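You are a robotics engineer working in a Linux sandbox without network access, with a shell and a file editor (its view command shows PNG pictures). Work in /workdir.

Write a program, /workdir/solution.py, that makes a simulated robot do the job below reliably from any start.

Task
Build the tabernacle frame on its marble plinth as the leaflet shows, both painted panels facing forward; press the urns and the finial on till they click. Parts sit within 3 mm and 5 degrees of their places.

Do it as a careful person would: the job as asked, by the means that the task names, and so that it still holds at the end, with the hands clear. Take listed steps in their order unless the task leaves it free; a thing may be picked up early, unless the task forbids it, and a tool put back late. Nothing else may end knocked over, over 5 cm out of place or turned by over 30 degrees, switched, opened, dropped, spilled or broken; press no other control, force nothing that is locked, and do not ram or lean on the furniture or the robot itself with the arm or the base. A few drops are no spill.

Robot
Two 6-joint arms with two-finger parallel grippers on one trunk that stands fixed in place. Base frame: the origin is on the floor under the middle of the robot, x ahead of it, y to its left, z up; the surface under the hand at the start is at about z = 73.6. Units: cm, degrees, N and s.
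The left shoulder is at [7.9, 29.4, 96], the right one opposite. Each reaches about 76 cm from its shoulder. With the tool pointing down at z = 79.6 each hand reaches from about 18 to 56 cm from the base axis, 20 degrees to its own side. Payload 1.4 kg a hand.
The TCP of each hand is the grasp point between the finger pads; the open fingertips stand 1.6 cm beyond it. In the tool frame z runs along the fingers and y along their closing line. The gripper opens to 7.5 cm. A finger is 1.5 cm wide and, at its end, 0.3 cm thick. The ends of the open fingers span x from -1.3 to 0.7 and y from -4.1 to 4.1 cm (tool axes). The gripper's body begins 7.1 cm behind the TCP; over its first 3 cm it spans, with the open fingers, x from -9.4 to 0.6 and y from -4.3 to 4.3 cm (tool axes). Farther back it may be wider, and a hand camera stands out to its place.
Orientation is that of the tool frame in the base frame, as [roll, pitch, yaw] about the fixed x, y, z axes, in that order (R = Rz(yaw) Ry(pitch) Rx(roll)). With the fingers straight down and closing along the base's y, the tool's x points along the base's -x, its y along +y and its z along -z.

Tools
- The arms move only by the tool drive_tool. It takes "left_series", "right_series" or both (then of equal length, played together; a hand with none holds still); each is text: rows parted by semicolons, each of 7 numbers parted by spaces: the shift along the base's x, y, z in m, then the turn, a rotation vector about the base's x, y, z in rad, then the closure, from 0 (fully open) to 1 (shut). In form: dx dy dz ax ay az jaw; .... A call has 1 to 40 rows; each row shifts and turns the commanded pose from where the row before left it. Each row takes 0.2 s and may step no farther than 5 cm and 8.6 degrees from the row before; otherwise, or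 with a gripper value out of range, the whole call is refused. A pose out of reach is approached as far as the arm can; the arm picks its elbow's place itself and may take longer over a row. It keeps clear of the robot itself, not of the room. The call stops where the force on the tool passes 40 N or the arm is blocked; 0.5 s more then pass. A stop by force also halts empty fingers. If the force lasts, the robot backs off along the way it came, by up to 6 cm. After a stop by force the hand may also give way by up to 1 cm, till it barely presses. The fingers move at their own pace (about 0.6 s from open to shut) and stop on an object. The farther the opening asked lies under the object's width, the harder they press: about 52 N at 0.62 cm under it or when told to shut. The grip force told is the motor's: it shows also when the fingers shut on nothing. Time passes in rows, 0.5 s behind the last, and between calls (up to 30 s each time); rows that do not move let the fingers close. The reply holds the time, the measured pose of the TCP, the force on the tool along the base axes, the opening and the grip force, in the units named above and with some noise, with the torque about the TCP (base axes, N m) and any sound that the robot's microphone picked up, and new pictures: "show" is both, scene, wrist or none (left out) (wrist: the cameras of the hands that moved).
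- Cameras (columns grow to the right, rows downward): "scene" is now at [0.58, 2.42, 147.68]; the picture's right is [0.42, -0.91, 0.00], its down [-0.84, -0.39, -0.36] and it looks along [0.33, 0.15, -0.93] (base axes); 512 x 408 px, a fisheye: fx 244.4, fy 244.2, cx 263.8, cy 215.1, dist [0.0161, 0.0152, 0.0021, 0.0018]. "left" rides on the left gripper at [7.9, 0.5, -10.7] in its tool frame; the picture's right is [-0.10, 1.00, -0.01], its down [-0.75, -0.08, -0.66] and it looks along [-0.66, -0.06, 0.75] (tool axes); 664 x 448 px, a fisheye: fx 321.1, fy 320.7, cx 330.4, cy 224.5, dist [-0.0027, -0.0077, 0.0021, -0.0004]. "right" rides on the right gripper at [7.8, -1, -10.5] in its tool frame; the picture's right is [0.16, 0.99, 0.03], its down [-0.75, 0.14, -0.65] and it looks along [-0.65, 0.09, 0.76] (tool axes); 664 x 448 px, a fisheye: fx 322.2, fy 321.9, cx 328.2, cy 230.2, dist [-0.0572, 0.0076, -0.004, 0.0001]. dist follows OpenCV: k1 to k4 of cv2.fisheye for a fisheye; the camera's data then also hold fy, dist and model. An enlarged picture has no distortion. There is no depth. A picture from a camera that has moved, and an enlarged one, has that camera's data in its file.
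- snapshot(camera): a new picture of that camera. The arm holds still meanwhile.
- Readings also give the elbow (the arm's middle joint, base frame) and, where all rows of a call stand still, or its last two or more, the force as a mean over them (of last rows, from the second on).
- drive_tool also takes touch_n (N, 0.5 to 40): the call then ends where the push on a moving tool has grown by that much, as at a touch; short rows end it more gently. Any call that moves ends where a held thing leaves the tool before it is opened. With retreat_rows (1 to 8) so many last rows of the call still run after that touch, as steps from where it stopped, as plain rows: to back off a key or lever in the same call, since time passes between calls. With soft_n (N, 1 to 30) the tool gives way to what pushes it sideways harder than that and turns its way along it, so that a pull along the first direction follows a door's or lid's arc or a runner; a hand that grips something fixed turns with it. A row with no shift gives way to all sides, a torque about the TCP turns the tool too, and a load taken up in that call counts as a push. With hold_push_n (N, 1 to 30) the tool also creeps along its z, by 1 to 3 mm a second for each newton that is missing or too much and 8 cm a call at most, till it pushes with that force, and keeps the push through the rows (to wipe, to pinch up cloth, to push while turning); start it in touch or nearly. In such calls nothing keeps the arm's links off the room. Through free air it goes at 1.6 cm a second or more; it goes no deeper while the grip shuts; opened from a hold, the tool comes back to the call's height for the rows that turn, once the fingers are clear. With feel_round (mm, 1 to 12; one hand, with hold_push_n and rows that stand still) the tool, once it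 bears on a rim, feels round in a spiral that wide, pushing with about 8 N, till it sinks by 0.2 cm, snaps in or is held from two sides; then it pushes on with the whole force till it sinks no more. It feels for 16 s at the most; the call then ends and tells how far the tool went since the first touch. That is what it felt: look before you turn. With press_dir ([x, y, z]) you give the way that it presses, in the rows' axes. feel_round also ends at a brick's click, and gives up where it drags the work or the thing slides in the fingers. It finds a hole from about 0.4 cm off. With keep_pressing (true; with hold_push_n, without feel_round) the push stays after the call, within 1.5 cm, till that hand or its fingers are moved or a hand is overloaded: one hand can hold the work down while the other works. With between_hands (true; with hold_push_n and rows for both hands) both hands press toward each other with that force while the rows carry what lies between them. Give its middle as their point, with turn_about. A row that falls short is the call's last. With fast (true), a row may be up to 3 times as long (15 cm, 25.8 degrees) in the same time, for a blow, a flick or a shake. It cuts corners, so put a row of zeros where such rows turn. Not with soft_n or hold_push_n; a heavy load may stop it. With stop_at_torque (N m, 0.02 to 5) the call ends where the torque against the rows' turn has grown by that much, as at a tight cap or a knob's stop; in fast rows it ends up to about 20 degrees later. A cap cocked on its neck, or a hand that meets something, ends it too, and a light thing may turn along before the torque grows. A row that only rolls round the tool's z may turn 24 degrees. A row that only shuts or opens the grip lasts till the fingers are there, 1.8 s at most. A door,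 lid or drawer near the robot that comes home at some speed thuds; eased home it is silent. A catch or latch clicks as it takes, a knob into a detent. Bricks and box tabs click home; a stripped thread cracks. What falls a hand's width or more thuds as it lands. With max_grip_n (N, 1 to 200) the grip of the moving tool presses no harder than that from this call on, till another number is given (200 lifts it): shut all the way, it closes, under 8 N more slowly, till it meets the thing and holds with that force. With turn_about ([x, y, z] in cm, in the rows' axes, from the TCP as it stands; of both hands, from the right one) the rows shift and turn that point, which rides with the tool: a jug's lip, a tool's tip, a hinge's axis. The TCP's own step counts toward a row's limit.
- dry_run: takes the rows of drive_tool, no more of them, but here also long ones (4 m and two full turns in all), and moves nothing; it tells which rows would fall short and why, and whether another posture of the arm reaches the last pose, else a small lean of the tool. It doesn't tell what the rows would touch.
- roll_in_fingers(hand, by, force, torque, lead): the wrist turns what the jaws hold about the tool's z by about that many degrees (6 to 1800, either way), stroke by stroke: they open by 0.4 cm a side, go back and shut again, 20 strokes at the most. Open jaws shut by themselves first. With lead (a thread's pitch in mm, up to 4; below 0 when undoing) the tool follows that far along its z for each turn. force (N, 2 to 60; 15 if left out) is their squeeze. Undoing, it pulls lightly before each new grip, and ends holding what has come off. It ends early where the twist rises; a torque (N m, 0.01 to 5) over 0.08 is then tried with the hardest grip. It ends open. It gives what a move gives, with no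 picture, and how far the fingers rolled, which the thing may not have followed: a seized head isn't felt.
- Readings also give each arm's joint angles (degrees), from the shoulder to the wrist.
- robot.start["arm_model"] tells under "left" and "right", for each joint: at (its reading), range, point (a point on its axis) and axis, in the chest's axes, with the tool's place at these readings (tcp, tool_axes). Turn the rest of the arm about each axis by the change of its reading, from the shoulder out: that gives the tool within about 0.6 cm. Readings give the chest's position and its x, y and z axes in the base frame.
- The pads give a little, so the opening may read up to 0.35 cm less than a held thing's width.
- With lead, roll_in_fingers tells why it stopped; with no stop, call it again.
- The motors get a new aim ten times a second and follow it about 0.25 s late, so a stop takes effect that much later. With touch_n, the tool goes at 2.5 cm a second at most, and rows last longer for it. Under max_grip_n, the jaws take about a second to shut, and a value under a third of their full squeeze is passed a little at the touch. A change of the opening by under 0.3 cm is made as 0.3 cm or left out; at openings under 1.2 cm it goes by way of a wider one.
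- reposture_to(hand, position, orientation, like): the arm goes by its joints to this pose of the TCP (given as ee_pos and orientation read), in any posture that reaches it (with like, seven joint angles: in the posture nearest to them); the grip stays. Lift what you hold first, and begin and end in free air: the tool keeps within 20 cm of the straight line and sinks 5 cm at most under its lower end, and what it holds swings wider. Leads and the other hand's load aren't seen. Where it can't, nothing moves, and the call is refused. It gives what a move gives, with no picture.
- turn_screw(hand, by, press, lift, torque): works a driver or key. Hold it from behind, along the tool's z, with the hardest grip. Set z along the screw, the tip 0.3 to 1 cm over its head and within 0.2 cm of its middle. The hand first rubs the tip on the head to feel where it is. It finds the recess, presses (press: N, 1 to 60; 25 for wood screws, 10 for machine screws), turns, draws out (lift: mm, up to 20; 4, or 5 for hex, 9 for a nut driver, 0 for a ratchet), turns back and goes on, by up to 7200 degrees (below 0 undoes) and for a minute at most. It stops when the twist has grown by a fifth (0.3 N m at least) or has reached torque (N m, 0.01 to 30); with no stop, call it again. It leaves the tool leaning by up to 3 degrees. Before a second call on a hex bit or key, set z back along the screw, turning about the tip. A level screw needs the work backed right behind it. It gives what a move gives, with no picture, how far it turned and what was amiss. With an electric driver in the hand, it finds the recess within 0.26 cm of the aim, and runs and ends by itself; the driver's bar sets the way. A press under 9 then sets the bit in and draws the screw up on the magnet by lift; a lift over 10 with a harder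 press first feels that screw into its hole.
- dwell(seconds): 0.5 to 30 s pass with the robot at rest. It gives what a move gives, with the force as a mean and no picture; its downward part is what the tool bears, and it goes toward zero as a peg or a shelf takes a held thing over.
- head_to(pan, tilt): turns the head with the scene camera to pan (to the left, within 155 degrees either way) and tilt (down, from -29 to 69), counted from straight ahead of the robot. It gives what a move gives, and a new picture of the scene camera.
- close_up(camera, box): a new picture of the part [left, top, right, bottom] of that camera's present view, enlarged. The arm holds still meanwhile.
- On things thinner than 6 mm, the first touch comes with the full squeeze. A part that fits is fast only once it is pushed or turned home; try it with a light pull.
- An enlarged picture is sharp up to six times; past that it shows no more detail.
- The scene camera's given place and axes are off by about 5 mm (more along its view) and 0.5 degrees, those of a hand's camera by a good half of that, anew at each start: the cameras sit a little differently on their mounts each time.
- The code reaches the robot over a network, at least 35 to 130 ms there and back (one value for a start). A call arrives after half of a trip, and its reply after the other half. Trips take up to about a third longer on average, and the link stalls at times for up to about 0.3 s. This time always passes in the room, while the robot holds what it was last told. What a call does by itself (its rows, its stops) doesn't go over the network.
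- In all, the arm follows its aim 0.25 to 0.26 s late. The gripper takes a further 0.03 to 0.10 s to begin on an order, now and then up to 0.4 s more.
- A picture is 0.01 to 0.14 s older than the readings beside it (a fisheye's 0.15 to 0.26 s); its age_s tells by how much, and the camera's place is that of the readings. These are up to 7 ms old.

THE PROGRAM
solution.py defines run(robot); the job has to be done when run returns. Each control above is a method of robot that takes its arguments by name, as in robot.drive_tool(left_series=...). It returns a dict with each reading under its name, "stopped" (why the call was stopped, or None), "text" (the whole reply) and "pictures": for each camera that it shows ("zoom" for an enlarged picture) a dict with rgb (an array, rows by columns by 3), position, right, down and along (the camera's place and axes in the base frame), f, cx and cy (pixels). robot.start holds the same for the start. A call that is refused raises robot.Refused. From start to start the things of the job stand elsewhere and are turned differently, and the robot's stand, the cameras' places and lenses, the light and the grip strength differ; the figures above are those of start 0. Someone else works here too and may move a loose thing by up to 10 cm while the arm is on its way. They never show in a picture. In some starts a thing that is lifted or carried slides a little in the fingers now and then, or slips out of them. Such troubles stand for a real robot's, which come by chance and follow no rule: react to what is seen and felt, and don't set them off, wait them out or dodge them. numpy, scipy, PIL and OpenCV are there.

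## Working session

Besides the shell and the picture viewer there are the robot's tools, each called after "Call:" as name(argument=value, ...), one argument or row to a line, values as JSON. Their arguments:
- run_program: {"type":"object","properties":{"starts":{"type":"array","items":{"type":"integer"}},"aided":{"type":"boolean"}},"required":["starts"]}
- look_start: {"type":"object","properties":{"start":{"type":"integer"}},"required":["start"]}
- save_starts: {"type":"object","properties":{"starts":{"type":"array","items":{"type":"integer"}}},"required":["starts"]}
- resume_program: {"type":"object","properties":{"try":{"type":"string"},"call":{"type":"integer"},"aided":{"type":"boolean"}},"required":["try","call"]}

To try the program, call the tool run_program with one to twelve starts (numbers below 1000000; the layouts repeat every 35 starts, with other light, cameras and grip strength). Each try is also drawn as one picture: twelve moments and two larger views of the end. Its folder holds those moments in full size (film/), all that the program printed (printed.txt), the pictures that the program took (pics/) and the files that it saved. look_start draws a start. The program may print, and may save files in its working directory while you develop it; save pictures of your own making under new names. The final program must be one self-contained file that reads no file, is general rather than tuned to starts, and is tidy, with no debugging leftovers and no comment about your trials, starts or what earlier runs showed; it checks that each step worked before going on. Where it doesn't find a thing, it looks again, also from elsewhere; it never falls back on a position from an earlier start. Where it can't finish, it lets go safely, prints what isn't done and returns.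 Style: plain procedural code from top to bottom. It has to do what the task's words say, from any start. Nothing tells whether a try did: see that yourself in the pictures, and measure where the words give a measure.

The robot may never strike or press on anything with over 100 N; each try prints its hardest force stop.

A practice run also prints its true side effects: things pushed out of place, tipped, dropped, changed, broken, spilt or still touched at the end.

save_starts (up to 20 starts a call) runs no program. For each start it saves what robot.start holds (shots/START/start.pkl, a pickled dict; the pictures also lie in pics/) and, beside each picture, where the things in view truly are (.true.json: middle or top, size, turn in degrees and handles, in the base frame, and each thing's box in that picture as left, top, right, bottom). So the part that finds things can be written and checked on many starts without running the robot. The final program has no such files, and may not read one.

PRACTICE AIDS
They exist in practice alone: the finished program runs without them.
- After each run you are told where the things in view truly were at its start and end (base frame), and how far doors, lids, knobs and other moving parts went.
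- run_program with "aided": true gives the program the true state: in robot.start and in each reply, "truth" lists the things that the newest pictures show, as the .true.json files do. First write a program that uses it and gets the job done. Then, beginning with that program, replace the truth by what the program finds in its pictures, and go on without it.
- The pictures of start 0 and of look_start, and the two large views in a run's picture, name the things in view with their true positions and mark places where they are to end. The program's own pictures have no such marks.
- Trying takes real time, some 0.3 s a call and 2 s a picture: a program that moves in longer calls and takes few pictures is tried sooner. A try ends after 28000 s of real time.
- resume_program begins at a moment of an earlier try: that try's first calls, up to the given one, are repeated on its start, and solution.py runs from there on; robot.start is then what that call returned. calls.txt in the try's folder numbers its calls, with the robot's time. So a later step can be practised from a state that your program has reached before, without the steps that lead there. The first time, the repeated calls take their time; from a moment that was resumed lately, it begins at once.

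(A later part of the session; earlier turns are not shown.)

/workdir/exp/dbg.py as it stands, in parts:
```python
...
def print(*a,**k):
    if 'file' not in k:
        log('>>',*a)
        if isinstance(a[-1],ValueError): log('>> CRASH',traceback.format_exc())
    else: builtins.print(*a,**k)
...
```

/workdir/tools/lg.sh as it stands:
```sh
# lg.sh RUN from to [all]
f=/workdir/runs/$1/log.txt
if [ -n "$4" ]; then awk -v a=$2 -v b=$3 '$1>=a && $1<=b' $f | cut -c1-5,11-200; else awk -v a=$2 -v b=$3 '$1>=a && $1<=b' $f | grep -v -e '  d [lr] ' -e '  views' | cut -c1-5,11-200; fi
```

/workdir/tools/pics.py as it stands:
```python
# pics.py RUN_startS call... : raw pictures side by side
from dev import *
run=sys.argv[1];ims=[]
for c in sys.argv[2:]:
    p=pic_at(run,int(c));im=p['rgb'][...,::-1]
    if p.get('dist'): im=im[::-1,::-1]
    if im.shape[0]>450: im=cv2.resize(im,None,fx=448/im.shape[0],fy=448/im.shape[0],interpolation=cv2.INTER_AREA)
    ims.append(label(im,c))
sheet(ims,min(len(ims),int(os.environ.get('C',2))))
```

Call:
run_program(
  starts=[85,120,90,55,93,58,73,41],
)

```text
start 85: the program ran to its end; ended at 253 s after 105 calls; force stops 0; side effects: none; picture: runs/044_start85/film.png
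truly, at the start (base frame, cm): marble plinth middle [43.2, 15.2, 76.3], turned -31.0 degrees; blue pedestal middle [39.8, -12.2, 77.1], turned -176.0 degrees; column base middle [60.6, -3.2, 75.9], turned -53.0 degrees; red column middle [56.3, -14.4, 80.3], turned 113.0 degrees; column capital middle [62.2, -31.2, 75.5], turned -178.0 degrees; blue pedestal middle [48.6, 1.9, 77.1], turned -66.0 degrees; column base middle [41.3, -0.7, 75.9], turned -46.0 degrees; red column middle [54.3, -23.1, 80.3], turned 119.0 degrees; column capital middle [34.8, -34.0, 75.5], turned 138.0 degrees; blue apron panel middle [63.3, 9.6, 76.4], turned 90.0 degrees; gilt sill middle [58.6, 34.8, 75.3], turned 108.0 degrees; landscape panel middle [63.0, -22.6, 80.9], turned 156.0 degrees; blue frieze middle [49.2, 34.7, 76.7], turned 100.0 degrees; gilt cornice middle [38.4, 46.9, 75.6], turned -73.0 degrees; gilt pediment middle [70.6, 38.1, 76.9], turned -151.0 degrees; gilt urn middle [35.8, -17.2, 75.9], turned -13.0 degrees
truly, at the end (base frame, cm): marble plinth middle [43.1, 15.2, 76.3], turned -31.0 degrees; blue pedestal middle [39.8, -12.2, 77.1], turned -176.0 degrees; column base middle [60.6, -3.2, 75.9], turned -53.0 degrees; red column middle [56.3, -14.4, 80.3], turned 113.0 degrees; column capital middle [62.2, -31.2, 75.5], turned -178.0 degrees; blue pedestal middle [48.6, 1.9, 77.1], turned -66.0 degrees; column base middle [41.3, -0.7, 75.9], turned -46.0 degrees; red column middle [54.3, -23.1, 80.3], turned 119.0 degrees; column capital middle [34.8, -34.0, 75.5], turned 138.0 degrees; blue apron panel middle [43.1, 15.2, 77.7], turned -32.0 degrees; gilt sill middle [58.6, 34.8, 75.3], turned 108.0 degrees; landscape panel middle [63.0, -22.6, 80.9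], turned 156.0 degrees; blue frieze middle [49.2, 34.7, 76.7], turned 100.0 degrees; gilt cornice middle [38.4, 46.9, 75.6], turned -73.0 degrees; gilt pediment middle [70.6, 38.1, 76.9], turned -151.0 degrees; gilt urn middle [35.8, -17.2, 75.9], turned -13.0 degrees

start 120: the program ran to its end; ended at 245 s after 100 calls; force stops 0; side effects: none; picture: runs/044_start120/film.png
truly, at the start (base frame, cm): marble plinth middle [43.2, 15.2, 76.3], turned -31.0 degrees; blue pedestal middle [39.8, -12.2, 77.1], turned -176.0 degrees; column base middle [60.6, -3.2, 75.9], turned -53.0 degrees; red column middle [56.3, -14.4, 80.3], turned 113.0 degrees; column capital middle [62.2, -31.2, 75.5], turned -178.0 degrees; blue pedestal middle [48.6, 1.9, 77.1], turned -66.0 degrees; column base middle [41.3, -0.7, 75.9], turned -46.0 degrees; red column middle [54.3, -23.1, 80.3], turned 119.0 degrees; column capital middle [34.8, -34.0, 75.5], turned 138.0 degrees; blue apron panel middle [63.3, 9.6, 76.4], turned 90.0 degrees; gilt sill middle [58.6, 34.8, 75.3], turned 108.0 degrees; landscape panel middle [63.0, -22.6, 80.9], turned 156.0 degrees; blue frieze middle [49.2, 34.7, 76.7], turned 100.0 degrees; gilt cornice middle [38.4, 46.9, 75.6], turned -73.0 degrees; gilt pediment middle [70.6, 38.1, 76.9], turned -151.0 degrees; gilt urn middle [35.8, -17.2, 75.9], turned -13.0 degrees
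truly, at the end (base frame, cm): marble plinth middle [43.1, 15.2, 76.3], turned -31.0 degrees; blue pedestal middle [39.8, -12.2, 77.1], turned -176.0 degrees; column base middle [60.6, -3.2, 75.9], turned -53.0 degrees; red column middle [56.3, -14.4, 80.3], turned 113.0 degrees; column capital middle [62.2, -31.2, 75.5], turned -178.0 degrees; blue pedestal middle [48.6, 1.9, 77.1], turned -66.0 degrees; column base middle [41.3, -0.7, 75.9], turned -46.0 degrees; red column middle [54.3, -23.1, 80.3], turned 119.0 degrees; column capital middle [34.8, -34.0, 75.5], turned 138.0 degrees; blue apron panel middle [43.1, 15.2, 77.7], turned -32.0 degrees; gilt sill middle [58.6, 34.8, 75.3], turned 108.0 degrees; landscape panel middle [63.0, -22.6, 80.9], turned 156.0 degrees; blue frieze middle [49.2, 34.7, 76.7], turned 100.0 degrees; gilt cornice middle [38.4, 46.9, 75.6], turned -73.0 degrees; gilt pediment middle [70.6, 38.1, 76.9], turned -151.0 degrees; gilt urn middle [35.8, -17.2, 75.9], turned -13.0 degrees

start 90: the program ran to its end; ended at 278 s after 125 calls; force stops 0; side effects: none; picture: runs/044_start90/film.png
truly, at the start (base frame, cm): marble plinth middle [45.4, 15.0, 75.6], turned -2.0 degrees; blue pedestal middle [55.6, -33.3, 76.5], turned 71.0 degrees; column base middle [32.5, 1.7, 75.0], turned -11.0 degrees; red column middle [52.3, -13.5, 79.6], turned -124.0 degrees; blue pedestal middle [44.5, -33.0, 76.5], turned 21.0 degrees; column base middle [32.7, -35.0, 75.3], turned 15.0 degrees; red column middle [52.1, -19.7, 79.6], turned 139.0 degrees; column capital middle [37.4, -11.7, 74.9], turned 93.0 degrees; blue apron panel middle [61.7, 10.4, 75.8], turned 87.0 degrees; gilt sill middle [36.9,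 41.1, 74.7], turned -104.0 degrees; landscape panel middle [61.8, -20.2, 80.2], turned -144.0 degrees; blue frieze middle [50.8, 36.4, 76.0], turned 81.0 degrees; gilt cornice middle [59.8, 42.7, 75.0], turned -89.0 degrees; gilt urn middle [28.4, -21.4, 74.4], turned 158.0 degrees; gilt urn middle [57.9, -9.1, 75.2], turned -24.0 degrees; red finial middle [60.1, 2.8, 75.1], turned 108.0 degrees
truly, at the end (base frame, cm): marble plinth middle [45.4, 15.0, 75.6], turned -2.0 degrees; blue pedestal middle [55.6, -33.3, 76.5], turned 71.0 degrees; column base middle [32.5, 1.7, 75.0], turned -11.0 degrees; red column middle [52.3, -13.5, 79.6], turned -124.0 degrees; column capital middle [69.2, -20.0, 74.9], turned -54.0 degrees; blue pedestal middle [44.5, -33.0, 76.5], turned 21.0 degrees; column base middle [32.7, -35.0, 75.3], turned 15.0 degrees; red column middle [52.1, -19.7, 79.6], turned 139.0 degrees; column capital middle [37.4, -11.7, 74.9], turned 93.0 degrees; blue apron panel middle [45.4, 15.0, 77.1], turned -3.0 degrees; gilt sill middle [36.9, 41.1, 74.7], turned -104.0 degrees; landscape panel middle [61.8, -20.2, 80.2], turned -144.0 degrees; blue frieze middle [50.8, 36.4, 76.0], turned 81.0 degrees; gilt cornice middle [59.8, 42.7, 75.0], turned -89.0 degrees; gilt pediment middle [71.1, 37.0, 76.2], turned -6.0 degrees; gilt urn middle [28.4, -21.4, 74.4], turned 158.0 degrees

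start 55: the program ran to its end; ended at 289 s after 125 calls; force stops 0; side effects: none; picture: runs/044_start55/film.png
truly, at the start (base frame, cm): marble plinth middle [45.4, 15.0, 75.6], turned -2.0 degrees; blue pedestal middle [55.6, -33.3, 76.5], turned 71.0 degrees; column base middle [32.5, 1.7, 75.0], turned -11.0 degrees; red column middle [52.3, -13.5, 79.6], turned -124.0 degrees; blue pedestal middle [44.5, -33.0, 76.5], turned 21.0 degrees; column base middle [32.7, -35.0, 75.3], turned 15.0 degrees; red column middle [52.1, -19.7, 79.6], turned 139.0 degrees; column capital middle [37.4, -11.7, 74.9], turned 93.0 degrees; blue apron panel middle [61.7, 10.4, 75.8], turned 87.0 degrees; gilt sill middle [36.9, 41.1, 74.7], turned -104.0 degrees; landscape panel middle [61.8, -20.2, 80.2], turned -144.0 degrees; blue frieze middle [50.8, 36.4, 76.0], turned 81.0 degrees; gilt cornice middle [59.8, 42.7, 75.0], turned -89.0 degrees; gilt pediment middle [71.1, 37.0, 76.2], turned -6.0 degrees; gilt urn middle [28.4, -21.4, 74.4], turned 158.0 degrees; gilt urn middle [57.9, -9.1, 75.2], turned -24.0 degrees
truly, at the end (base frame, cm): marble plinth middle [45.4, 15.0, 75.6], turned -2.0 degrees; blue pedestal middle [55.6, -33.3, 76.5], turned 71.0 degrees; column base middle [32.5, 1.7, 75.0], turned -11.0 degrees; red column middle [52.3, -13.5, 79.6], turned -124.0 degrees; column capital middle [69.2, -20.0, 74.9], turned -54.0 degrees; blue pedestal middle [44.5, -33.0, 76.5], turned 21.0 degrees; column base middle [32.7, -35.0, 75.3], turned 15.0 degrees; red column middle [52.1, -19.7, 79.6], turned 139.0 degrees; column capital middle [37.4, -11.7, 74.9], turned 93.0 degrees; blue apron panel middle [45.4, 15.0, 77.1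], turned -2.0 degrees; gilt sill middle [36.9, 41.1, 74.7], turned -104.0 degrees; landscape panel middle [61.8, -20.2, 80.2], turned -144.0 degrees; blue frieze middle [50.8, 36.4, 76.0], turned 81.0 degrees; gilt cornice middle [59.8, 42.7, 75.0], turned -89.0 degrees; gilt pediment middle [71.1, 37.0, 76.2], turned -6.0 degrees; gilt urn middle [28.4, -21.4, 74.4], turned 158.0 degrees

start 93: the program ran to its end; ended at 330 s after 147 calls; force stops 0; side effects: none; picture: runs/044_start93/film.png
truly, at the start (base frame, cm): marble plinth middle [54.4, 8.0, 76.2], turned -89.0 degrees; blue pedestal middle [50.8, -39.3, 77.1], turned 105.0 degrees; column base middle [43.6, -39.8, 75.9], turned 180.0 degrees; red column middle [58.5, -18.7, 80.3], turned -100.0 degrees; column capital middle [70.2, -34.9, 75.5], turned -133.0 degrees; column base middle [46.1, -1.2, 75.9], turned 169.0 degrees; red column middle [59.7, -26.0, 80.3], turned -95.0 degrees; column capital middle [39.6, 1.6, 75.5], turned 146.0 degrees; blue apron panel middle [66.0, 8.6, 76.4], turned 95.0 degrees; gilt sill middle [57.4, 34.9, 75.3], turned 80.0 degrees; landscape panel middle [69.4, -22.5, 80.9], turned -49.0 degrees; blue frieze middle [47.5, 33.2, 76.6], turned -106.0 degrees; gilt cornice middle [39.5, 34.1, 75.6], turned 85.0 degrees; gilt pediment middle [43.4, 13.4, 76.8], turned 153.0 degrees; gilt urn middle [66.2, -1.9, 75.8], turned -139.0 degrees; gilt urn middle [47.2, -11.1, 75.8], turned -8.0 degrees
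truly, at the end (base frame, cm): marble plinth middle [54.4, 8.0, 76.2], turned -89.0 degrees; blue pedestal middle [50.8, -39.3, 77.1], turned 105.0 degrees; column base middle [43.6, -39.8, 75.9], turned 180.0 degrees; red column middle [58.5, -18.7, 80.3], turned -100.0 degrees; column capital middle [70.2, -34.9, 75.5], turned -133.0 degrees; column base middle [46.1, -1.2, 75.9], turned 169.0 degrees; red column middle [59.7, -26.0, 80.3], turned -95.0 degrees; column capital middle [39.6, 1.6, 75.5], turned 146.0 degrees; blue apron panel middle [54.4, 8.0, 77.7], turned -89.0 degrees; gilt sill middle [57.4, 34.9, 75.3], turned 80.0 degrees; landscape panel middle [69.4, -22.5, 80.9], turned -49.0 degrees; blue frieze middle [47.5, 33.2, 76.6], turned -106.0 degrees; gilt cornice middle [39.5, 34.1, 75.6], turned 85.0 degrees; gilt pediment middle [43.4, 13.4, 76.8], turned 153.0 degrees; gilt urn middle [61.3, -33.8, 75.8], turned -107.0 degrees; gilt urn middle [47.2, -11.1, 75.8], turned -8.0 degrees

start 58: the program ran to its end; ended at 330 s after 197 calls; force stops 0; side effects: none; picture: runs/044_start58/film.png
truly, at the start (base frame, cm): marble plinth middle [54.4, 8.0, 76.2], turned -89.0 degrees; blue pedestal middle [50.8, -39.3, 77.1], turned 105.0 degrees; column base middle [43.6, -39.8, 75.9], turned 180.0 degrees; red column middle [58.5, -18.7, 80.3], turned -100.0 degrees; column capital middle [70.2, -34.9, 75.5], turned -133.0 degrees; column base middle [46.1, -1.2, 75.9], turned 169.0 degrees; red column middle [59.7, -26.0, 80.3], turned -95.0 degrees; column capital middle [39.6, 1.6, 75.5], turned 146.0 degrees; blue apron panel middle [66.0, 8.6, 76.4], turned 95.0 degrees; gilt sill middle [57.4, 34.9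, 75.3], turned 80.0 degrees; landscape panel middle [69.4, -22.5, 80.9], turned -49.0 degrees; blue frieze middle [47.5, 33.2, 76.6], turned -106.0 degrees; gilt cornice middle [39.5, 34.1, 75.6], turned 85.0 degrees; gilt pediment middle [43.4, 13.4, 76.8], turned 153.0 degrees; gilt urn middle [66.2, -1.9, 75.8], turned -139.0 degrees; gilt urn middle [47.2, -11.1, 75.8], turned -8.0 degrees
truly, at the end (base frame, cm): marble plinth middle [54.4, 8.0, 76.2], turned -89.0 degrees; blue pedestal middle [50.8, -39.3, 77.1], turned 105.0 degrees; column base middle [43.6, -39.8, 75.9], turned 180.0 degrees; red column middle [58.5, -18.7, 80.3], turned -100.0 degrees; column capital middle [70.2, -34.9, 75.5], turned -133.0 degrees; blue pedestal middle [79.0, -25.8, 77.1], turned -2.0 degrees; column base middle [46.1, -1.2, 75.9], turned 169.0 degrees; red column middle [59.7, -26.0, 80.3], turned -95.0 degrees; column capital middle [39.6, 1.6, 75.5], turned 146.0 degrees; blue apron panel middle [67.9, 8.4, 75.7], turned 95.0 degrees; gilt sill middle [57.4, 34.9, 75.3], turned 80.0 degrees; landscape panel middle [69.4, -22.5, 80.9], turned -49.0 degrees; blue frieze middle [47.5, 33.2, 76.6], turned -106.0 degrees; gilt cornice middle [39.5, 34.1, 75.6], turned 85.0 degrees; gilt pediment middle [43.4, 13.4, 76.8], turned 153.0 degrees; gilt urn middle [66.2, -1.9, 75.8], turned -139.0 degrees

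start 73: the program ran to its end; ended at 267 s after 104 calls; force stops 0; side effects: none; picture: runs/044_start73/film.png
truly, at the start (base frame, cm): marble plinth middle [48.9, -3.2, 76.4], turned 67.0 degrees; blue pedestal middle [34.5, -9.4, 77.3], turned 120.0 degrees; column base middle [60.6, -15.7, 76.1], turned -152.0 degrees; red column middle [53.9, -25.8, 80.5], turned 53.0 degrees; column capital middle [51.2, -19.7, 75.7], turned 94.0 degrees; blue pedestal middle [34.2, -21.1, 77.3], turned -168.0 degrees; column base middle [38.7, -21.7, 76.1], turned -82.0 degrees; red column middle [57.6, -30.9, 80.5], turned 50.0 degrees; column capital middle [36.6, -35.0, 75.7], turned 173.0 degrees; blue apron panel middle [61.4, 0.9, 76.6], turned 93.0 degrees; gilt sill middle [36.9, 34.2, 75.5], turned 98.0 degrees; landscape panel middle [63.0, -29.7, 81.2], turned 136.0 degrees; blue frieze middle [44.6, 28.3, 76.9], turned 105.0 degrees; gilt cornice middle [51.6, 28.4, 75.7], turned -72.0 degrees; gilt pediment middle [63.6, 27.4, 77.0], turned 67.0 degrees; gilt urn middle [36.1, -1.9, 76.0], turned -79.0 degrees
truly, at the end (base frame, cm): marble plinth middle [48.9, -3.2, 76.4], turned 67.0 degrees; blue pedestal middle [34.5, -9.4, 77.3], turned 120.0 degrees; column base middle [60.6, -15.7, 76.1], turned -152.0 degrees; red column middle [53.9, -25.8, 80.5], turned 53.0 degrees; column capital middle [51.2, -19.7, 75.7], turned 94.0 degrees; blue pedestal middle [34.2, -21.1, 77.3], turned -168.0 degrees; column base middle [38.7, -21.7, 76.1], turned -82.0 degrees; red column middle [57.6, -30.9, 80.5], turned 50.0 degrees; column capital middle [36.6, -35.0, 75.7], turned 173.0 degrees; blue apron panel middle [48.9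, -3.1, 77.9], turned -113.0 degrees; gilt sill middle [36.9, 34.2, 75.5], turned 98.0 degrees; landscape panel middle [63.0, -29.7, 81.2], turned 136.0 degrees; blue frieze middle [44.6, 28.3, 76.9], turned 105.0 degrees; gilt cornice middle [51.6, 28.4, 75.7], turned -72.0 degrees; gilt pediment middle [63.6, 27.4, 77.0], turned 67.0 degrees; gilt urn middle [36.1, -1.9, 76.0], turned -79.0 degrees

start 41: the program did not end by itself; ended at 12 s after 12 calls; force stops 0; side effects: none; picture: runs/044_start41/film.png
truly, at the start (base frame, cm): marble plinth middle [44.6, 10.3, 76.7], turned 132.0 degrees; blue pedestal middle [57.0, 2.3, 77.5], turned -100.0 degrees; column base middle [44.4, -24.7, 76.3], turned 178.0 degrees; red column middle [53.5, -12.4, 80.7], turned 75.0 degrees; column capital middle [35.3, -6.1, 75.9], turned -16.0 degrees; blue pedestal middle [61.4, -6.8, 77.5], turned 21.0 degrees; column base middle [39.6, -34.6, 76.3], turned 3.0 degrees; red column middle [54.2, -21.7, 80.7], turned -101.0 degrees; column capital middle [37.6, -10.2, 75.9], turned -63.0 degrees; blue apron panel middle [61.8, 14.3, 76.8], turned 91.0 degrees; gilt sill middle [36.8, 40.9, 75.7], turned 95.0 degrees; landscape panel middle [65.0, -15.1, 81.4], turned 27.0 degrees; blue frieze middle [45.4, 40.8, 77.1], turned 90.0 degrees; gilt cornice middle [54.6, 42.0, 76.0], turned 89.0 degrees; gilt pediment middle [63.7, 52.7, 77.3], turned -93.0 degrees; gilt urn middle [34.2, -1.2, 76.3], turned -78.0 degrees
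truly, at the end (base frame, cm): marble plinth middle [44.6, 10.3, 76.7], turned 132.0 degrees; blue pedestal middle [57.0, 2.3, 77.5], turned -100.0 degrees; column base middle [44.4, -24.7, 76.3], turned 178.0 degrees; red column middle [53.5, -12.4, 80.7], turned 75.0 degrees; column capital middle [35.3, -6.1, 75.9], turned -16.0 degrees; blue pedestal middle [61.4, -6.8, 77.5], turned 21.0 degrees; column base middle [39.6, -34.6, 76.3], turned 3.0 degrees; red column middle [54.2, -21.7, 80.7], turned -101.0 degrees; column capital middle [37.6, -10.2, 75.9], turned -63.0 degrees; blue apron panel middle [61.8, 14.3, 76.8], turned 91.0 degrees; gilt sill middle [36.8, 40.9, 75.7], turned 95.0 degrees; landscape panel middle [65.0, -15.1, 81.4], turned 27.0 degrees; blue frieze middle [45.4, 40.8, 77.1], turned 90.0 degrees; gilt cornice middle [54.6, 42.0, 76.0], turned 89.0 degrees; gilt pediment middle [63.7, 52.7, 77.3], turned -93.0 degrees; gilt urn middle [34.2, -1.2, 76.3], turned -78.0 degrees
```

```bash
cd /workdir/tools && cat ../runs/044_start41/printed.txt | tail -5; tail -3 ../runs/044_start41/log.txt | cut -c1-150; dmesg 2>/dev/null | tail -3; free -m; python slants2.py 044; for s in 85 120 90 55 93 58 73; do echo $s $(grep '>> Set' ../runs/044_start$s/log.txt | cut -c1-5,23-70 | tr '\n' '|'); done
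```

```text
   1    2s       d l F 22 [-3.72 11.69 38.54] miss [-0.15 -0.12 -0.1 ] 0.2 [1. 2. 3.] [ 17. -35.  76.  50.  91.   0.] 
   2    5s       d r F 22 [ -4.44 -13.17  38.55] miss [ 0.27  0.17 -0.44] 1.0 [ 0.  2. -0.] [ 16. -35.  75.  50.  89.   0.] 
               total        used        free      shared  buff/cache   available
Mem:            3984         365        3452          13         390        3619
Swap:              0           0           0
44_start120 apro R l13 y 2 own -0 s33 [0.5 2.1] [3.4 3.3] mid -0.04 open 1.13/0.91 0.1 0.5 0.5 2.4 2.0 3.7 m0.94
044_start55 apro R l13 y 3 own 0 s33 [0.5 1.7] [1.7 3.3] mid 0.11 open 1.16/0.75 0.1 0.1 0.2 0.1 0.2 0.1 0.3 0.2 0.4 0.3 4.8 m0.84
044_start58 apro R l14 y 4 own 0 s34 [0.5 2. ] [3.6 3.3] mid 0.14 open 1.30/0.97 0.2 0.6 1.0 in
044_start73 apro R l 9 y 0 own 0 s51 [-0.1  1.3] [-0.4  3.4] mid -0.10 open 1.08/0.69 0.2 0.9 1.9 1.9 3.0 m0.95
044_start85 apro R l13 y 2 own -0 s33 [0.5 1.8] [3.9 3.3] mid -0.02 open 1.19/0.93 0.1 0.2 0.6 0.6 1.0 3.1 m0.95
044_start90 apro R l14 y 4 own 0 s33 [0.2 1.7] [1.4 3.3] mid 0.07 open 1.19/0.89 0.1 0.1 0.8 0.9 1.2 1.2 1.3 2.9 m0.88
044_start93 apro R l13 y 2 own 0 s52 [0.  1.7] [2.5 3.3] mid -0.09 open 1.18/0.8 0.1 0.1 0.2 0.2 0.3 0.3 0.4 0.3 0.5 0.4 0.5 0.5 6.6 m0.96
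85
120
90
55
93
58 58 the left arm cannot reach that far| 83 the left arm was stopped in row 4 (left hand): | 100 the painted side of the apron is not clear| 112 the painted side of the apron is not clear| 124 the painted side of the apron is not clear| 136 the painted side of the apron is not clear| 148 the painted side of the apron is not clear| 160 the painted side of the apron is not clear| 172 the painted side of the apron is not clear| 184 the painted side of the apron is not clear| 196 the painted side of the apron is not clear|
73
```

```bash
cd /workdir/tools && bash lg.sh 044_start58 44 100 all | cut -c1-150; python pics.py 044_start58 76 100
```

```text
  50    find ['pedestal'] [] missing ['pedestal']
  51        d r F 28 [ 38.1    1.58 -42.64] miss [-0.37 -0.03  0.41] 0.8 [-2. -0. -0.] [ 4. 43. 68. 33. 91. 97.] 
  52    look right [ 4. 43. 68. 33. 91. 97.] m0.92 d0.32 a0.10
  52    find ['pedestal'] [('pedestal', 0.75, 0)] missing []
  52  dump apron
  53        d r F 31 [-7.17 31.04 -7.56] miss [ 0.24 -0.32 -0.09] 1.1 [-3. -5. -0.] [ 43.  64.  48.  21. 122.  32.] 
  54    look right [ 43.  64.  48.  21. 122.  32.] m0.90 d0.19 a0.22
  55        d r F 28 [-31.2  -32.63  49.97] miss [-0.2   0.23 -0.03] 0.6 [-0.  1.  1.] [ 21. -35.  76.  50.  95.  -0.] 
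  55  == apron 59 left False w0.8 tilt 51 50
  56        d l F 29 [ 36.93 -10.5  -54.14] miss [-0.28 -0.02  0.41] 0.4 [-4. -0.  1.] [  7.  67.  48.  37.  42. -65.] 
  57    look left [  7.  67.  48.  37.  42. -65.] m0.81 d0.27 a0.16
  58        d l F 4 [ 0.53  0.06 -0.41] miss [-0.07 -0.1   0.  ] 0.2 [-10.  -0.   1.] [  7.  69.  45.  37.  42. -65.] 
  58  >> Setback: the left arm cannot reach that far
  59        d l F 29 [-37.5   10.59  54.22] miss [ 0.09  0.15 -0.38] 0.1 [-1.  1.  2.] [ 14. -36.  77.  49.  88.   0.] 
  68    find [] [] missing []
  68  dump apron
  68  == apron 70 left False w0.8 tilt 33 30
  69        d l F 35 [ 37.23 -12.13 -52.49] miss [-0.18  0.08  0.38] 0.6 [-8.  1.  0.] [  6.  65.  52.  39.  62. 109.] 
  70    look left [  6.  65.  52.  39.  62. 109.] m0.88 d0.07 a0.14
  71        d l F 4 [ 0.21 -0.07 -0.41] miss [-0.02 -0.06 -0.02] 0.5 [-3. -0.  1.] [  6.  66.  52.  38.  62. 110.] 
  72        d l F 8 [ 1.33 -1.88 -3.42] miss [0.14 0.2  0.15] 0.6 [-6.  1.  1.] [  8.  74.  43.  37.  62. 112.] 
  73    look left [  8.  74.  43.  37.  62. 112.] m0.92 d0.25 a0.25
  74        d l F 4 [-0.15 -0.6  -0.46] miss [ 0.17 -0.14  0.06] 0.4 [2. 0. 0.] [  9.  76.  40.  38.  63. 111.] 
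  75        d l F 4 [-0.17  0.14 -0.06] miss [-0.09 -0.01 -0.28] 0.7 [-2.  0. -0.] [  9.  77.  39.  40.  62. 111.] 
  76        d l F 4 [0.09 0.01 0.28] miss [-0.25  0.05 -0.58] 0.7 [ 1. -0. -1.] [  8.  76.  41.  39.  62. 111.] 
  77        d l F 4 [ 0.25 -0.05  0.58] miss [ 0.11 -0.05  0.07] 0.1 [ 4. -0. -1.] [  9.  76.  40.  39.  63. 111.] 
  78        d l F 3 [0. 0. 0.] miss [-0.26 -0.05  0.23] 0.4 [ 5. -0. -0.] [  9.  76.  41.  39.  62. 111.] 
  79        d l F 3 [0. 0. 0.] miss [0. 0. 0.] 0.0 [ 5. -0.  1.] [  9.  76.  41.  39.  62. 111.] 
  80        d l T 4 [ 0.27 -0.35  1.11] miss [-0.31  0.3  -0.95] 1.5 [ 1.  0. -1.] [  9.  75.  40.  40.  62. 111.] 
  80      draw 1.5 [-0.04 -0.05  0.16] 0.97
  81        d l T 4 [0.71 0.13 0.93] miss [-0.87  0.19 -1.47] 3.0 [-6.  1. -0.] [  8.  76.  39.  41.  62. 111.] 
  81      draw 2.0 [ 0.08 -0.04  0.56] 0.99
  82        d l T 4 [-0.54 -0.36 -0.19] miss [-0.45  0.38 -0.84] 1.5 [-15.   2.   2.] [  8.  75.  41.  39.  61. 111.] 
  82      draw 2.5 [ 0.   -0.22  0.99] 0.97
  83     ! stopped in row 4 (left hand): the held thing left the tool; the commanded pose is now the measured one ['stopped in row 4 (left hand): the 
  83        d l T 4 [1.   0.26 1.23] miss [-0.23 -0.19 -0.52] 0.3 [ 6. -1. -0.] [  9.  74.  41.  36.  61. 112.] 
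  83  >> Setback: the left arm was stopped in row 4 (left hand): the held thing left the tool; the commanded pose is now the measured one
  84        d l F 4 [0. 0. 0.] miss [ 0.14 -0.02  0.49] 0.1 [-7.  1.  1.] [  9.  74.  39.  37.  61. 112.] 
  85        d l F 4 [ 0. -0.  0.] miss [-0.  0. -0.] 0.0 [-5.  1.  0.] [  9.  74.  39.  37.  61. 112.] 
  86        d l F 3 [0. 0. 0.] miss [-0.1   0.03 -0.44] 0.2 [ 5. -0. -1.] [  9.  74.  40.  36.  61. 112.] 
  87        d l F 3 [0. 0. 0.] miss [ 0.03 -0.03  0.23] 0.1 [ 1.  0. -0.] [  9.  74.  40.  37.  61. 112.] 
  88        d l F 12 [-1.66  1.71  3.96] miss [-0.11 -0.12 -0.55] 0.7 [ 8. -1. -1.] [  7.  64.  51.  37.  61. 110.] 
  89        d l F 33 [-38.01  13.36  50.1 ] miss [ 0.18 -0.    0.46] 1.1 [-0. -1. -1.] [ 13. -33.  72.  52.  86.  -0.] 
  98    find ['apron'] [('apron', 0.58, 0)] missing []
  98  dump apron
  99        d l F 24 [ 23.51 -11.89 -49.91] miss [0.08 0.18 0.49] 0.7 [ 0. -0.  2.] [ 16.  24. 131. -38.  85.  49.] 
 100    look left [ 16.  24. 131. -38.  84.  49.] m0.84 d0.08 a0.12
 100  >> Setback: the painted side of the apron is not clearTraceback (most recent call last):
  File "/workdir/tools/pics.py", line 5, in <module>
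    p=pic_at(run,int(c));im=p['rgb'][...,::-1]
  File "/workdir/tools/dev.py", line 44, in pic_at
    return load_pic(files[ids.index(call)-len(ids)][len('/workdir/runs/'):-4])
                          ~~~~~~~~~^^^^^^
ValueError: 76 is not in list
```

```bash
cd /workdir/tools && python pics.py 044_start58 73 100; cat ../src/50_find.py
```

```text
# ---------------------------------------------------------------- finding things

HUES = {GOLD: (76, 32), BLUE: (250, 28), RED: (30, 22), MARBLE: (186, 30), SKY: (220, 50)}
GOOD_MATCH = 0.5


def fit_border(view, ridges, at, scale, reach):
    """The mat's pose in which the middle of its border runs along the brightest ridges within reach."""
    corners = rectangle(*(MAT_SIZE - MAT_BORDER) * scale, 0)
    line = np.vstack([table(spaced(a, b, 1), np.cross(unit(b - a), Z)) for a, b in zip(corners, np.roll(corners, -1, 0))])
    pixels = project(view, moved(at, line[:, None, :3] + np.arange(-reach, reach, 0.05)[:, None] * line[:, None, 3:]))
    crests = ndimage.gaussian_filter(sample(ridges, pixels), (1, 4)).argmax(1)
    sights = sight_lines(view, pixels[np.arange(len(line)), crests])

    def misses(change):
        to_mat = inverse(at @ shift(change[:3]) @ turn(change[3:]))
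        eye, ways = moved(to_mat, eye_of(view)), sights @ to_mat[:3, :3].T
        return dot(eye - ways * eye[2] / ways[:, 2:] - line[:, :3], line[:, 3:])

    change = least_squares(misses, np.zeros(6), loss='cauchy', f_scale=reach / 10).x
    return at @ shift(change[:3]) @ turn(change[3:])


def find_mat(world, view, level):
    """Find the mat by its pale border, taking it to lie at that height, and the table's end on its right."""
    ridges = np.minimum(cv2.morphologyEx(view['tones'] @ np.float32([1.5, 0, 1]), cv2.MORPH_TOPHAT, np.ones((15, 15))), 0.15)
    step = 0.3
    lines = np.arange(-85, 85, step), np.arange(-55, 55, step)
    grid = np.dstack(np.meshgrid(*lines, [0]))
    tried = []
    for yaw in np.arange(-115, -65, 0.7):
        frame = shift([52, 0, level]) @ turn(yaw * Z)
        seen = sample(ridges, project(view, moved(frame, grid)))
        sums = [seen.sum(k) for k in range(2)]
        sums = [row - np.convolve(row, np.ones(15) / 15, 'same') for row in sums]
        for scale in np.arange(0.86, 1.1, 0.0025):
            apart = np.round((MAT_SIZE - MAT_BORDER) * scale / step).astype(int)
            pairs = [np.sqrt(np.maximum(row[n:], 0) * np.maximum(row[:-n], 0)) for row, n in zip(sums, apart)]
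            middle = [line[pair.argmax()] + n * step / 2 for line, pair, n in zip(lines, pairs, apart)]
            tried.append((sum(map(np.max, pairs)), scale, frame @ shift([*middle, 0])))
    _, world['scale'], at = best(tried)
    mat = world['mat'] = {'pose': at, 'shape': shape(mat_pieces()[0], world['scale'])}
    for reach in (2.5, 1):
        mat['pose'] = fit_border(view, ridges, mat['pose'], world['scale'], reach)
    fit([view], [mat], [], [freedom([mat], at[:3, 3], 1, [0.5, 0.5, 1])], (0.1, 0.1, 0.07, 0.05))
    move_along([mat, view['camera']], turn(np.degrees(np.cross(mat['pose'][:3, 2], Z)), eye_of(view)))
    across = MAT_SIZE[0] / 2 + np.arange(1, 30, 0.5)
    strip = np.dstack(np.meshgrid(across, np.arange(-22, 22), [-MAT_THICKNESS])) * world['scale']
    hues = np.median(sample(view['tones'], project(view, moved(mat['pose'], strip))), 0)[:, 1:]
    world['wall'] = across[np.append(length(hues[:-1] - hues[0]) > 0.1, True).argmax()]
    furnish(world)
    return agreement([view], [mat], world['fixtures'])[0] > 0.4


def paint_maps(world, view):
    """For each paint, how much each pixel looks like it; the mat's grey is the reference."""
    if 'paints' not in view:
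        pixels = np.dstack(np.meshgrid(*(np.arange(1.5, n, 4) for n in view['size'])))
        points = on_level(view, pixels, world['mat']['pose'][2, 3])
        outside, hues = beyond_mat(world, points).max(-1), sample(view['tones'], pixels)[..., 1:]

        def bare(where):
            some = slice(None, None, where.sum() // 2000 + 1)
            return hues[where][some][visible(view, points[where][some], blockers(world))]

        on_mat, on_table = bare(outside < -2), bare((outside > -0.5) & (outside < 3))
        if len(on_mat) > 100:
            view['camera']['grey'][:] = np.median(on_mat, 0)
        grey = view['camera']['grey']
        off_mat = cv2.resize(outside.astype(np.float32), view['size']) > -1
        maps = []
        for direction, width in map(np.radians, HUES.values()):
            axes = np.float32([[np.cos(direction), np.sin(direction)], [-np.sin(direction), np.cos(direction)]])
            along, across = np.moveaxis((view['tones'][..., 1:] - grey) @ axes.T, -1, 0)
            table_tint = np.percentile((on_table - grey) @ axes[0], 90) if len(on_table) > 50 else 0.3 * axes[0, 1]
            least = np.where(off_mat, np.float32(np.clip(table_tint + 0.04, 0.05, 0.42)), np.float32(0.05))
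            maps.append(np.clip((along - least) / 0.08, 0, 1)
                        * np.clip((along * float(np.tan(width)) - np.abs(across)) / 0.05 + 0.5, 0, 1))
        view['paints'] = maps
    return view['paints']


def painted(maps, pixels, paints):
    """The maps' values at the pixels, each in its own paint."""
    values = np.zeros(pixels.shape[:-1], np.float32)
    for paint in set(paints):
        values[..., paints == paint] = sample(maps[paint], pixels[..., paints == paint, :])
    return values


def main_paint(form):
    return int(form['skin'][0, 6])


def fringe(view, points, ways_out):
    """Points just outside an outline."""
    apart = 0.15 + 3 * length(points - eye_of(view)) / view['focal'][0]
    return (points + apart[:, None] * ways_out)[length(ways_out) > 0.5]


def likeness(world, views, thing, others):
    """From 0 to 1: how well the views bear out a thing's pose, by its edges and paints."""
    things, inside, around = others + [thing], [], []
    for view in views:
        maps = paint_maps(world, view)
        points, paints = seen_skin(view, thing, things)
        inside.append(painted(maps, project(view, points), paints))
        points, _, _, ways_out = seen_contour(view, thing, things)
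        beside = on_level(view, project(view, fringe(view, points, ways_out)), world['mat']['pose'][2, 3] + 0.05)
        around.append(sample(maps[main_paint(thing['shape'])], project(view, beside[visible(view, beside, things)])))
    inside, around = np.concatenate(inside), np.concatenate(around)
    matched, shown = agreement(views, [thing], things)
    filled, spilt = (inside.sum() + 0.5) / (len(inside) + 1), around.sum() / (len(around) + 5)
    return matched * shown / (shown + 3) * np.sqrt(filled) * (1 - spilt)


def blobs(world, view):
    """Patches of paint that the known things leave unexplained, and maps that count for and against each paint."""
    maps, step, known = paint_maps(world, view), 3, world['parts'] + world['fixtures']
    some = np.max([m[1::step, 1::step] for m in maps], 0) > 0.5
    pixels = np.argwhere(some)[:, ::-1] * step + 1
    points = on_level(view, pixels, world['mat']['pose'][2, 3] - MAT_THICKNESS)
    explained = np.zeros(some.shape, np.uint8)
    explained[some] = ~in_frame(view, pixels) | hidden(eye_of(view), points, known, view['balls'])
    explained = cv2.dilate(explained, np.ones((3, 3)))
    some[some] = beyond_mat(world, points).max(1) < 10
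    some = ndimage.binary_fill_holes(ndimage.binary_opening(some & (explained == 0), np.ones((2, 2))))
    labels, count = ndimage.label(some)
    cells = np.argwhere(some)
    patches = [cells[labels[some] == k + 1, ::-1] * step - 0.5 for k in range(count)]
    weight = 1 - cv2.resize(explained.astype(np.float32), view['size'])
    return patches, [(2 * m - 1) * weight for m in maps]


def on_edge(world, place):
    return -0.6 < beyond_mat(world, place).max() < 1.8


def stances(world, kind, rests, place):
    """For each way of resting at a place, the orientations through a full turn."""
    form, mat = world['shapes'][kind], world['mat']['pose']
    side = beyond_mat(world, place).argmax()
    outward = mat[:3, side] * np.sign((place - mat[:3, 3]) @ mat[:3, side])
    for rest, tilt in itertools.product(rests, (0, 15, 30) if on_edge(world, place) else (0,)):
        folds = FOLDS[kind] if abs(turn(rest)[2, 2]) > 0.99 else 1
        radius = length(moved(turn(rest), form['corners'] - form['middle'])[:, :2]).max()
        yaws = np.linspace(0, 360 / folds, int(8 * radius / folds) + 2, endpoint=False) if folds else [0]
        yield [(turn(tilt * np.cross(Z, outward)) @ turn(yaw * Z) @ turn(rest))[:3, :3] for yaw in yaws]


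def resting_freedom(world, thing, doubt=1):
    middle, shifts, turns = middle_of(thing), [0.7, 0.7, 0.003], [0.01, 0.01, 12]
    if moved(thing['pose'], thing['shape']['corners'])[:, 2].min() > world['mat']['pose'][2, 3] + 0.8:
        shifts, turns = [0.4, 0.4, 0.2], [3, 3, 8]
    elif on_edge(world, middle):
        shifts, turns = [0.7, 0.7, 0.1], [5, 5, 12]
    return freedom([thing], middle, doubt * np.array(shifts), doubt * np.array(turns))


def proposals(world, view, kind, rests, patch, votes):
    """The few poses in which a kind of part would best cover a patch."""
    form, level, centre = world['shapes'][kind], world['mat']['pose'][2, 3], patch.mean(0)
    shifts = (patch - centre)[np.random.default_rng(0).permutation(len(patch))[:700], None]
    open_view, found = dict(view, balls=np.zeros((0, 4))), []
    for turns in stances(world, kind, rests, on_level(view, centre, level + 0.8)):
        ring = []
        for axes in turns:
            height = level - ((form['corners'] - form['middle']) @ axes[2]).min()
            thing = {'shape': form, 'pose': pose(axes, on_level(view, centre, height) - axes @ form['middle'])}
            points, paints = seen_skin(open_view, thing, [])
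            rims, _, _, ways_out = contour(thing, eye_of(view))
            beside = fringe(view, rims, ways_out)
            beside = beside[~hidden(eye_of(view), 2 * beside - eye_of(view), [thing], open_view['balls'])]
            some = np.random.default_rng(0).permutation(len(points))[:60]
            scores = (painted(votes, project(view, points[some]) + shifts, paints[some]).sum(1) / max(len(some), 10)
                      - 0.6 * sample(votes[main_paint(form)], project(view, beside[::len(beside) // 40 + 1]) + shifts).mean(1))
            ring.append((scores.max(), axes, centre + shifts[scores.argmax(), 0], height))
        found += [entry for k, entry in enumerate(ring) if entry[0] >= max(ring[k - 1][0], ring[(k + 1) % len(ring)][0], 0.45)]
    for _, axes, pixel, height in sorted(found, key=lambda entry: -entry[0])[:2 + len(rests) + len(found) // 4]:
        thing = {'kind': kind, 'shape': form}
        for _ in range(2):
            thing['pose'] = settled(world, form, axes, on_level(view, pixel, height))
            height = middle_of(thing)[2]
        yield thing


def best_match(world, views, kinds, known, patch, votes, any_rest):
    """The part, of these kinds, that explains a patch of the first view best."""
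    view, matches = views[0], [{'score': 0}]
    far = length(on_level(view, patch.mean(0), world['mat']['pose'][2, 3]) - eye_of(view))
    for kind in kinds:
        form = world['shapes'][kind]
        area = (sample(votes[main_paint(form)], patch) > 0).sum() * (3 * far / view['focal'][0]) ** 2
        if area > 0.2 * form['size'].max() * min(form['size'][:2]):
            for thing in proposals(world, view, kind, RESTS[kind][:None if any_rest else 1], patch, votes):
                for reach in (6, 0.9) if main_paint(form) == MARBLE else (0.9,):
                    slide_into_line(view, [thing], known, reach, np.linspace(-1, 1, 7) * min(90 / form['size'].max(), 24))
                fit(views, [thing], known + [thing], [resting_freedom(world, thing)], (0.1, 0.3, 0.25, 0.15, 0.07, 0.04))
                matches.append(dict(thing, score=likeness(world, views, thing, known)))
    return max(matches, key=lambda match: match['score'])


def missing_kinds(world):
    return [kind for kind, count in COUNT.items() if sum(part['kind'] == kind for part in world['parts']) < count]


def find_parts(world, view):
    """Add to the world what the view shows of the missing parts, the surest and likeliest first."""
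    any_rest = False
    while missing_kinds(world):
        count, (patches, votes) = len(world['parts']), blobs(world, view)
        matches = [best_match(world, [view], missing_kinds(world), blockers(world), patch, votes, any_rest)
                   for patch in patches]
        matches = sorted((m for m in matches if m['score'] > GOOD_MATCH), key=lambda match: -match['score'])
        for match in matches:
            apart = gaps(table(middle_of(match), 0), world['parts'], 1)[0] > 0
            if apart and match['score'] > matches[0]['score'] - 0.2 and match['kind'] in missing_kinds(world):
                world['parts'].append(match)
        if len(world['parts']) == count:
            if any_rest:
                return
            any_rest = True
```

View /workdir/v/a.png

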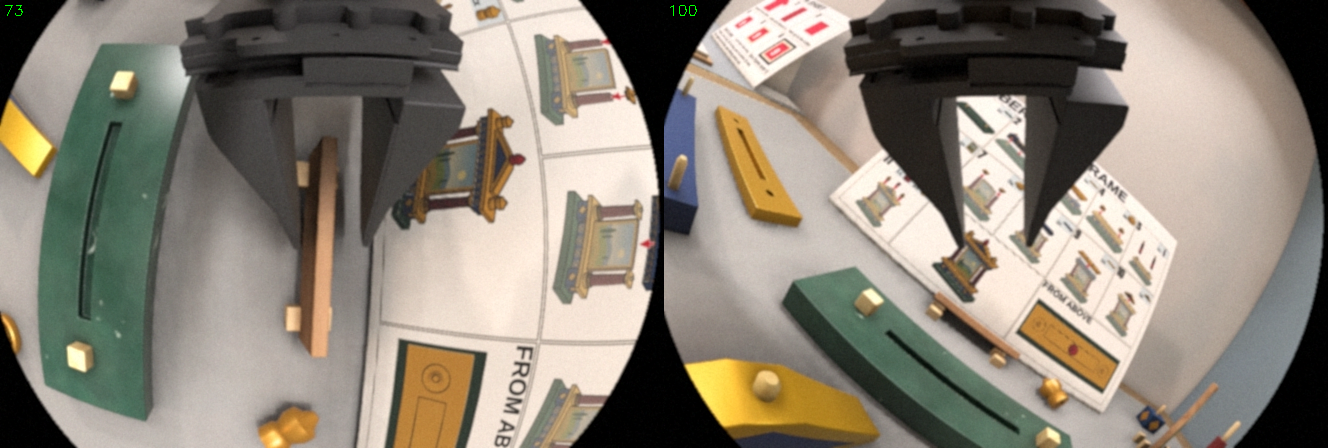

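```bash
cd /workdir; for f in runs/0*/log.txt; do awk -v f=$f '/ == /{k=$4;c=$1} /! stopped.*left the tool/{print f,k,$1-c}' $f; done | sed 's/runs.//; s/.log.txt//' | tr '\n' ';'; ls -d runs/0*_start* | wc -l; cp solution.py /tmp/keep.py; cat > solution.py <<'E'
def run(robot):
    def go(j,n=1,dz=0.0002,**k):
        r=robot.drive_tool(left_series='; '.join('0 0 %f 0 0 0 %f'%(dz,j) for _ in range(n)),**k)
        return r['t'],r['left_grip_width'],r['left_grip_force']
    for f in (1,2,3,5,7.5,8,12,200):
        go(0,3,0,max_grip_n=200);t0=go(0)[0]
        print(f,[(round(t-t0,1),w,g) for t,w,g in [go(1,max_grip_n=f) for _ in range(5)]])
E
```

```text
023_start29 cornice 9;032_start15 apron 9;032_start19 cornice 10;033_start20 apron 9;034_start71 cornice 13;035_start38 apron 13;035_start79 cornice 9;035_start84 sill 12;036_start38  47;036_start38  115;041_start101 sill 12;041_start101 sill 8;041_start85 apron 17;041_start85 apron 21;042_start120 apron 8;042_start120 apron 10;042_start120 apron 24;043_start120 apron 10;043_start120 sill 9;043_start85 apron 11;043_start85 apron 13;043_start85 apron 14;043_start93 apron 11;043_start93 apron 10;043_start93 apron 25;044_start58 apron 15;131
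```

Call:
run_program(
  starts=[0],
  aided=true,
)

```text
start 0: the program ran to its end; ended at 82 s after 56 calls; force stops 0; side effects: none; picture: runs/045_start0/film.png
truly, at the start (base frame, cm): marble plinth middle [37.2, 19.0, 76.1], turned 17.0 degrees; blue pedestal middle [36.3, -14.7, 77.0], turned -38.0 degrees; column base middle [51.8, 9.6, 75.8], turned -116.0 degrees; red column middle [45.8, -11.0, 80.3], turned -20.0 degrees; column capital middle [49.5, -16.8, 75.3], turned -115.0 degrees; blue pedestal middle [43.3, 0.5, 77.0], turned 35.0 degrees; column base middle [28.8, -33.0, 75.8], turned 147.0 degrees; red column middle [45.3, -21.8, 80.3], turned -34.0 degrees; column capital middle [61.7, -15.8, 75.3], turned 75.0 degrees; blue apron panel middle [55.4, 13.1, 76.3], turned 85.0 degrees; gilt sill middle [35.6, 45.9, 75.1], turned -86.0 degrees; landscape panel middle [53.0, -19.7, 81.0], turned 85.0 degrees; blue frieze middle [42.5, 41.0, 76.6], turned 83.0 degrees; gilt cornice middle [52.0, 41.6, 75.4], turned 81.0 degrees; gilt pediment middle [62.9, 46.2, 76.8], turned 127.0 degrees; gilt urn middle [34.7, 5.4, 75.7], turned 156.0 degrees
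truly, at the end (base frame, cm): marble plinth middle [37.2, 19.0, 76.1], turned 17.0 degrees; blue pedestal middle [36.3, -14.7, 77.0], turned -38.0 degrees; column base middle [51.8, 9.6, 75.8], turned -116.0 degrees; red column middle [45.8, -11.0, 80.3], turned -20.0 degrees; column capital middle [49.5, -16.8, 75.3], turned -115.0 degrees; blue pedestal middle [43.3, 0.5, 77.0], turned 35.0 degrees; column base middle [28.8, -33.0, 75.8], turned 147.0 degrees; red column middle [45.3, -21.8, 80.3], turned -34.0 degrees; column capital middle [61.7, -15.8, 75.3], turned 75.0 degrees; blue apron panel middle [55.4, 13.1, 76.3], turned 85.0 degrees; gilt sill middle [35.6, 45.9, 75.1], turned -86.0 degrees; landscape panel middle [53.0, -19.7, 81.0], turned 85.0 degrees; blue frieze middle [42.5, 41.0, 76.6], turned 83.0 degrees; gilt cornice middle [52.0, 41.6, 75.4], turned 81.0 degrees; gilt pediment middle [62.9, 46.2, 76.8], turned 127.0 degrees; gilt urn middle [34.7, 5.4, 75.7], turned 156.0 degrees
1 [(5.4, 0.0, 0.2), (6.2, 0.0, 0.1), (7.0, 0.0, 0.1), (7.8, 0.0, 0.2), (8.5, 0.0, 0.2)]
2 [(5.6, 0.0, 0.0), (6.5, 0.0, 0.0), (7.3, 0.0, 0.0), (8.1, 0.0, 0.0), (8.8, 0.0, 0.2)]
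3 [(5.4, 0.0, 0.2), (6.1, 0.0, 0.1), (6.9, 0.0, 0.0), (7.7, 0.0, 0.1), (8.5, 0.0, 0.0)]
5 [(5.4, 0.0, 0.0), (6.2, 0.0, 0.0), (7.0, 0.0, 0.1), (7.8, 0.0, 0.0), (8.5, 0.0, 0.0)]
7.5 [(5.2, 0.05, 0.1), (5.9, 0.05, 0.1), (6.7, 0.05, 0.1), (7.5, 0.05, 0.1), (8.3, 0.05, 0.1)]
8 [(5.4, 0.0, 0.1), (6.2, 0.0, 0.1), (7.0, 0.0, 0.0), (7.7, 0.0, 0.1), (8.5, 0.0, 0.0)]
12 [(5.2, 0.0, 0.0), (5.9, 0.0, 0.1), (6.7, 0.0, 0.1), (7.5, 0.0, 0.0), (8.3, 0.0, 0.0)]
200 [(1.2, 0.0, 40.5), (2.0, 0.0, 40.0), (2.8, 0.0, 39.8), (3.5, 0.0, 39.8), (4.3, 0.0, 40.1)]
```

```bash
cd /workdir && cp /tmp/keep.py solution.py; for r in 044_start120 044_start55 044_start85 044_start90 044_start93 042_start93 042_start55 042_start120 041_start90 041_start93 041_start85; do echo $r $(grep ' draw ' runs/$r/log.txt | head -17 | sed 's/.*\[//; s/\]//' | awk '{printf "%.1f/%s ",$3,$4}'); done; sed -n 78,84p runs/044_start58/calls.txt
```

```text
044_start120 0.1/0.91 0.5/0.72 0.5/0.7 2.4/0.69 2.0/0.69 3.7/0.69
044_start55 0.1/0.75 0.1/0.75 0.2/0.75 0.1/0.75 0.2/0.75 0.1/0.75 0.3/0.75 0.2/0.75 0.4/0.73 0.3/0.73 4.8/0.66
044_start85 0.1/0.93 0.2/0.93 0.6/0.7 0.6/0.7 1.0/0.7 3.1/0.7
044_start90 0.1/0.89 0.1/0.89 0.8/0.86 0.9/0.86 1.2/0.66 1.2/0.66 1.3/0.66 2.9/0.66
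044_start93 0.1/0.8 0.1/0.8 0.2/0.8 0.2/0.77 0.3/0.77 0.3/0.77 0.4/0.77 0.3/0.74 0.5/0.74 0.4/0.74 0.5/0.74 0.5/0.7 6.6/0.7
042_start93 0.1/0.96 0.1/0.93 0.1/0.93 0.1/0.93 0.2/0.93 0.3/0.93 0.3/0.93 0.3/0.93 0.4/0.93 0.4/0.93 0.7/0.9 0.8/0.9 0.9/0.9 1.0/0.9 4.5/0.7
042_start55 0.1/1.12 0.0/1.12 0.1/1.12 0.2/1.12 0.4/1.1 2.0/0.7 3.0/0.73
042_start120 0.1/1.57 0.1/0.85 0.1/0.84 0.1/0.84 0.1/0.84 0.2/0.84 0.2/0.84 0.3/0.84 0.3/0.84 0.4/0.84 0.6/0.84 0.6/0.84 0.9/0.82 1.0/0.82 1.0/0.82 0.1/0.88 0.1/0.88
041_start90 0.0/1.12 0.1/1.12 0.1/1.12 0.3/1.12 0.4/1.09 1.2/0.82 1.3/0.82 1.3/0.82 1.5/0.79 1.4/0.79 1.5/0.79 1.6/0.76 1.8/0.73 5.8/0.69
041_start93 0.1/1.09 0.1/1.09 0.1/1.06 0.4/1.06 0.4/1.06 1.4/0.83 1.4/0.8 1.4/0.8 1.5/0.8 1.6/0.8 1.7/0.74 6.1/0.74
041_start85 0.1/1.37 0.1/1.37 0.1/1.37 0.2/1.37 0.2/1.33 0.5/1.33 0.6/1.37 0.8/1.33 1.1/1.33 0.1/1.37 0.1/1.37 0.1/1.37 0.1/1.37 0.2/1.37 0.2/1.33 0.3/1.33 0.4/1.33
78 190.5 s drive_tool
79 191.6 s drive_tool
80 193.0 s drive_tool
81 194.4 s drive_tool
82 195.8 s drive_tool
83 197.1 s drive_tool
84 198.5 s drive_tool
```

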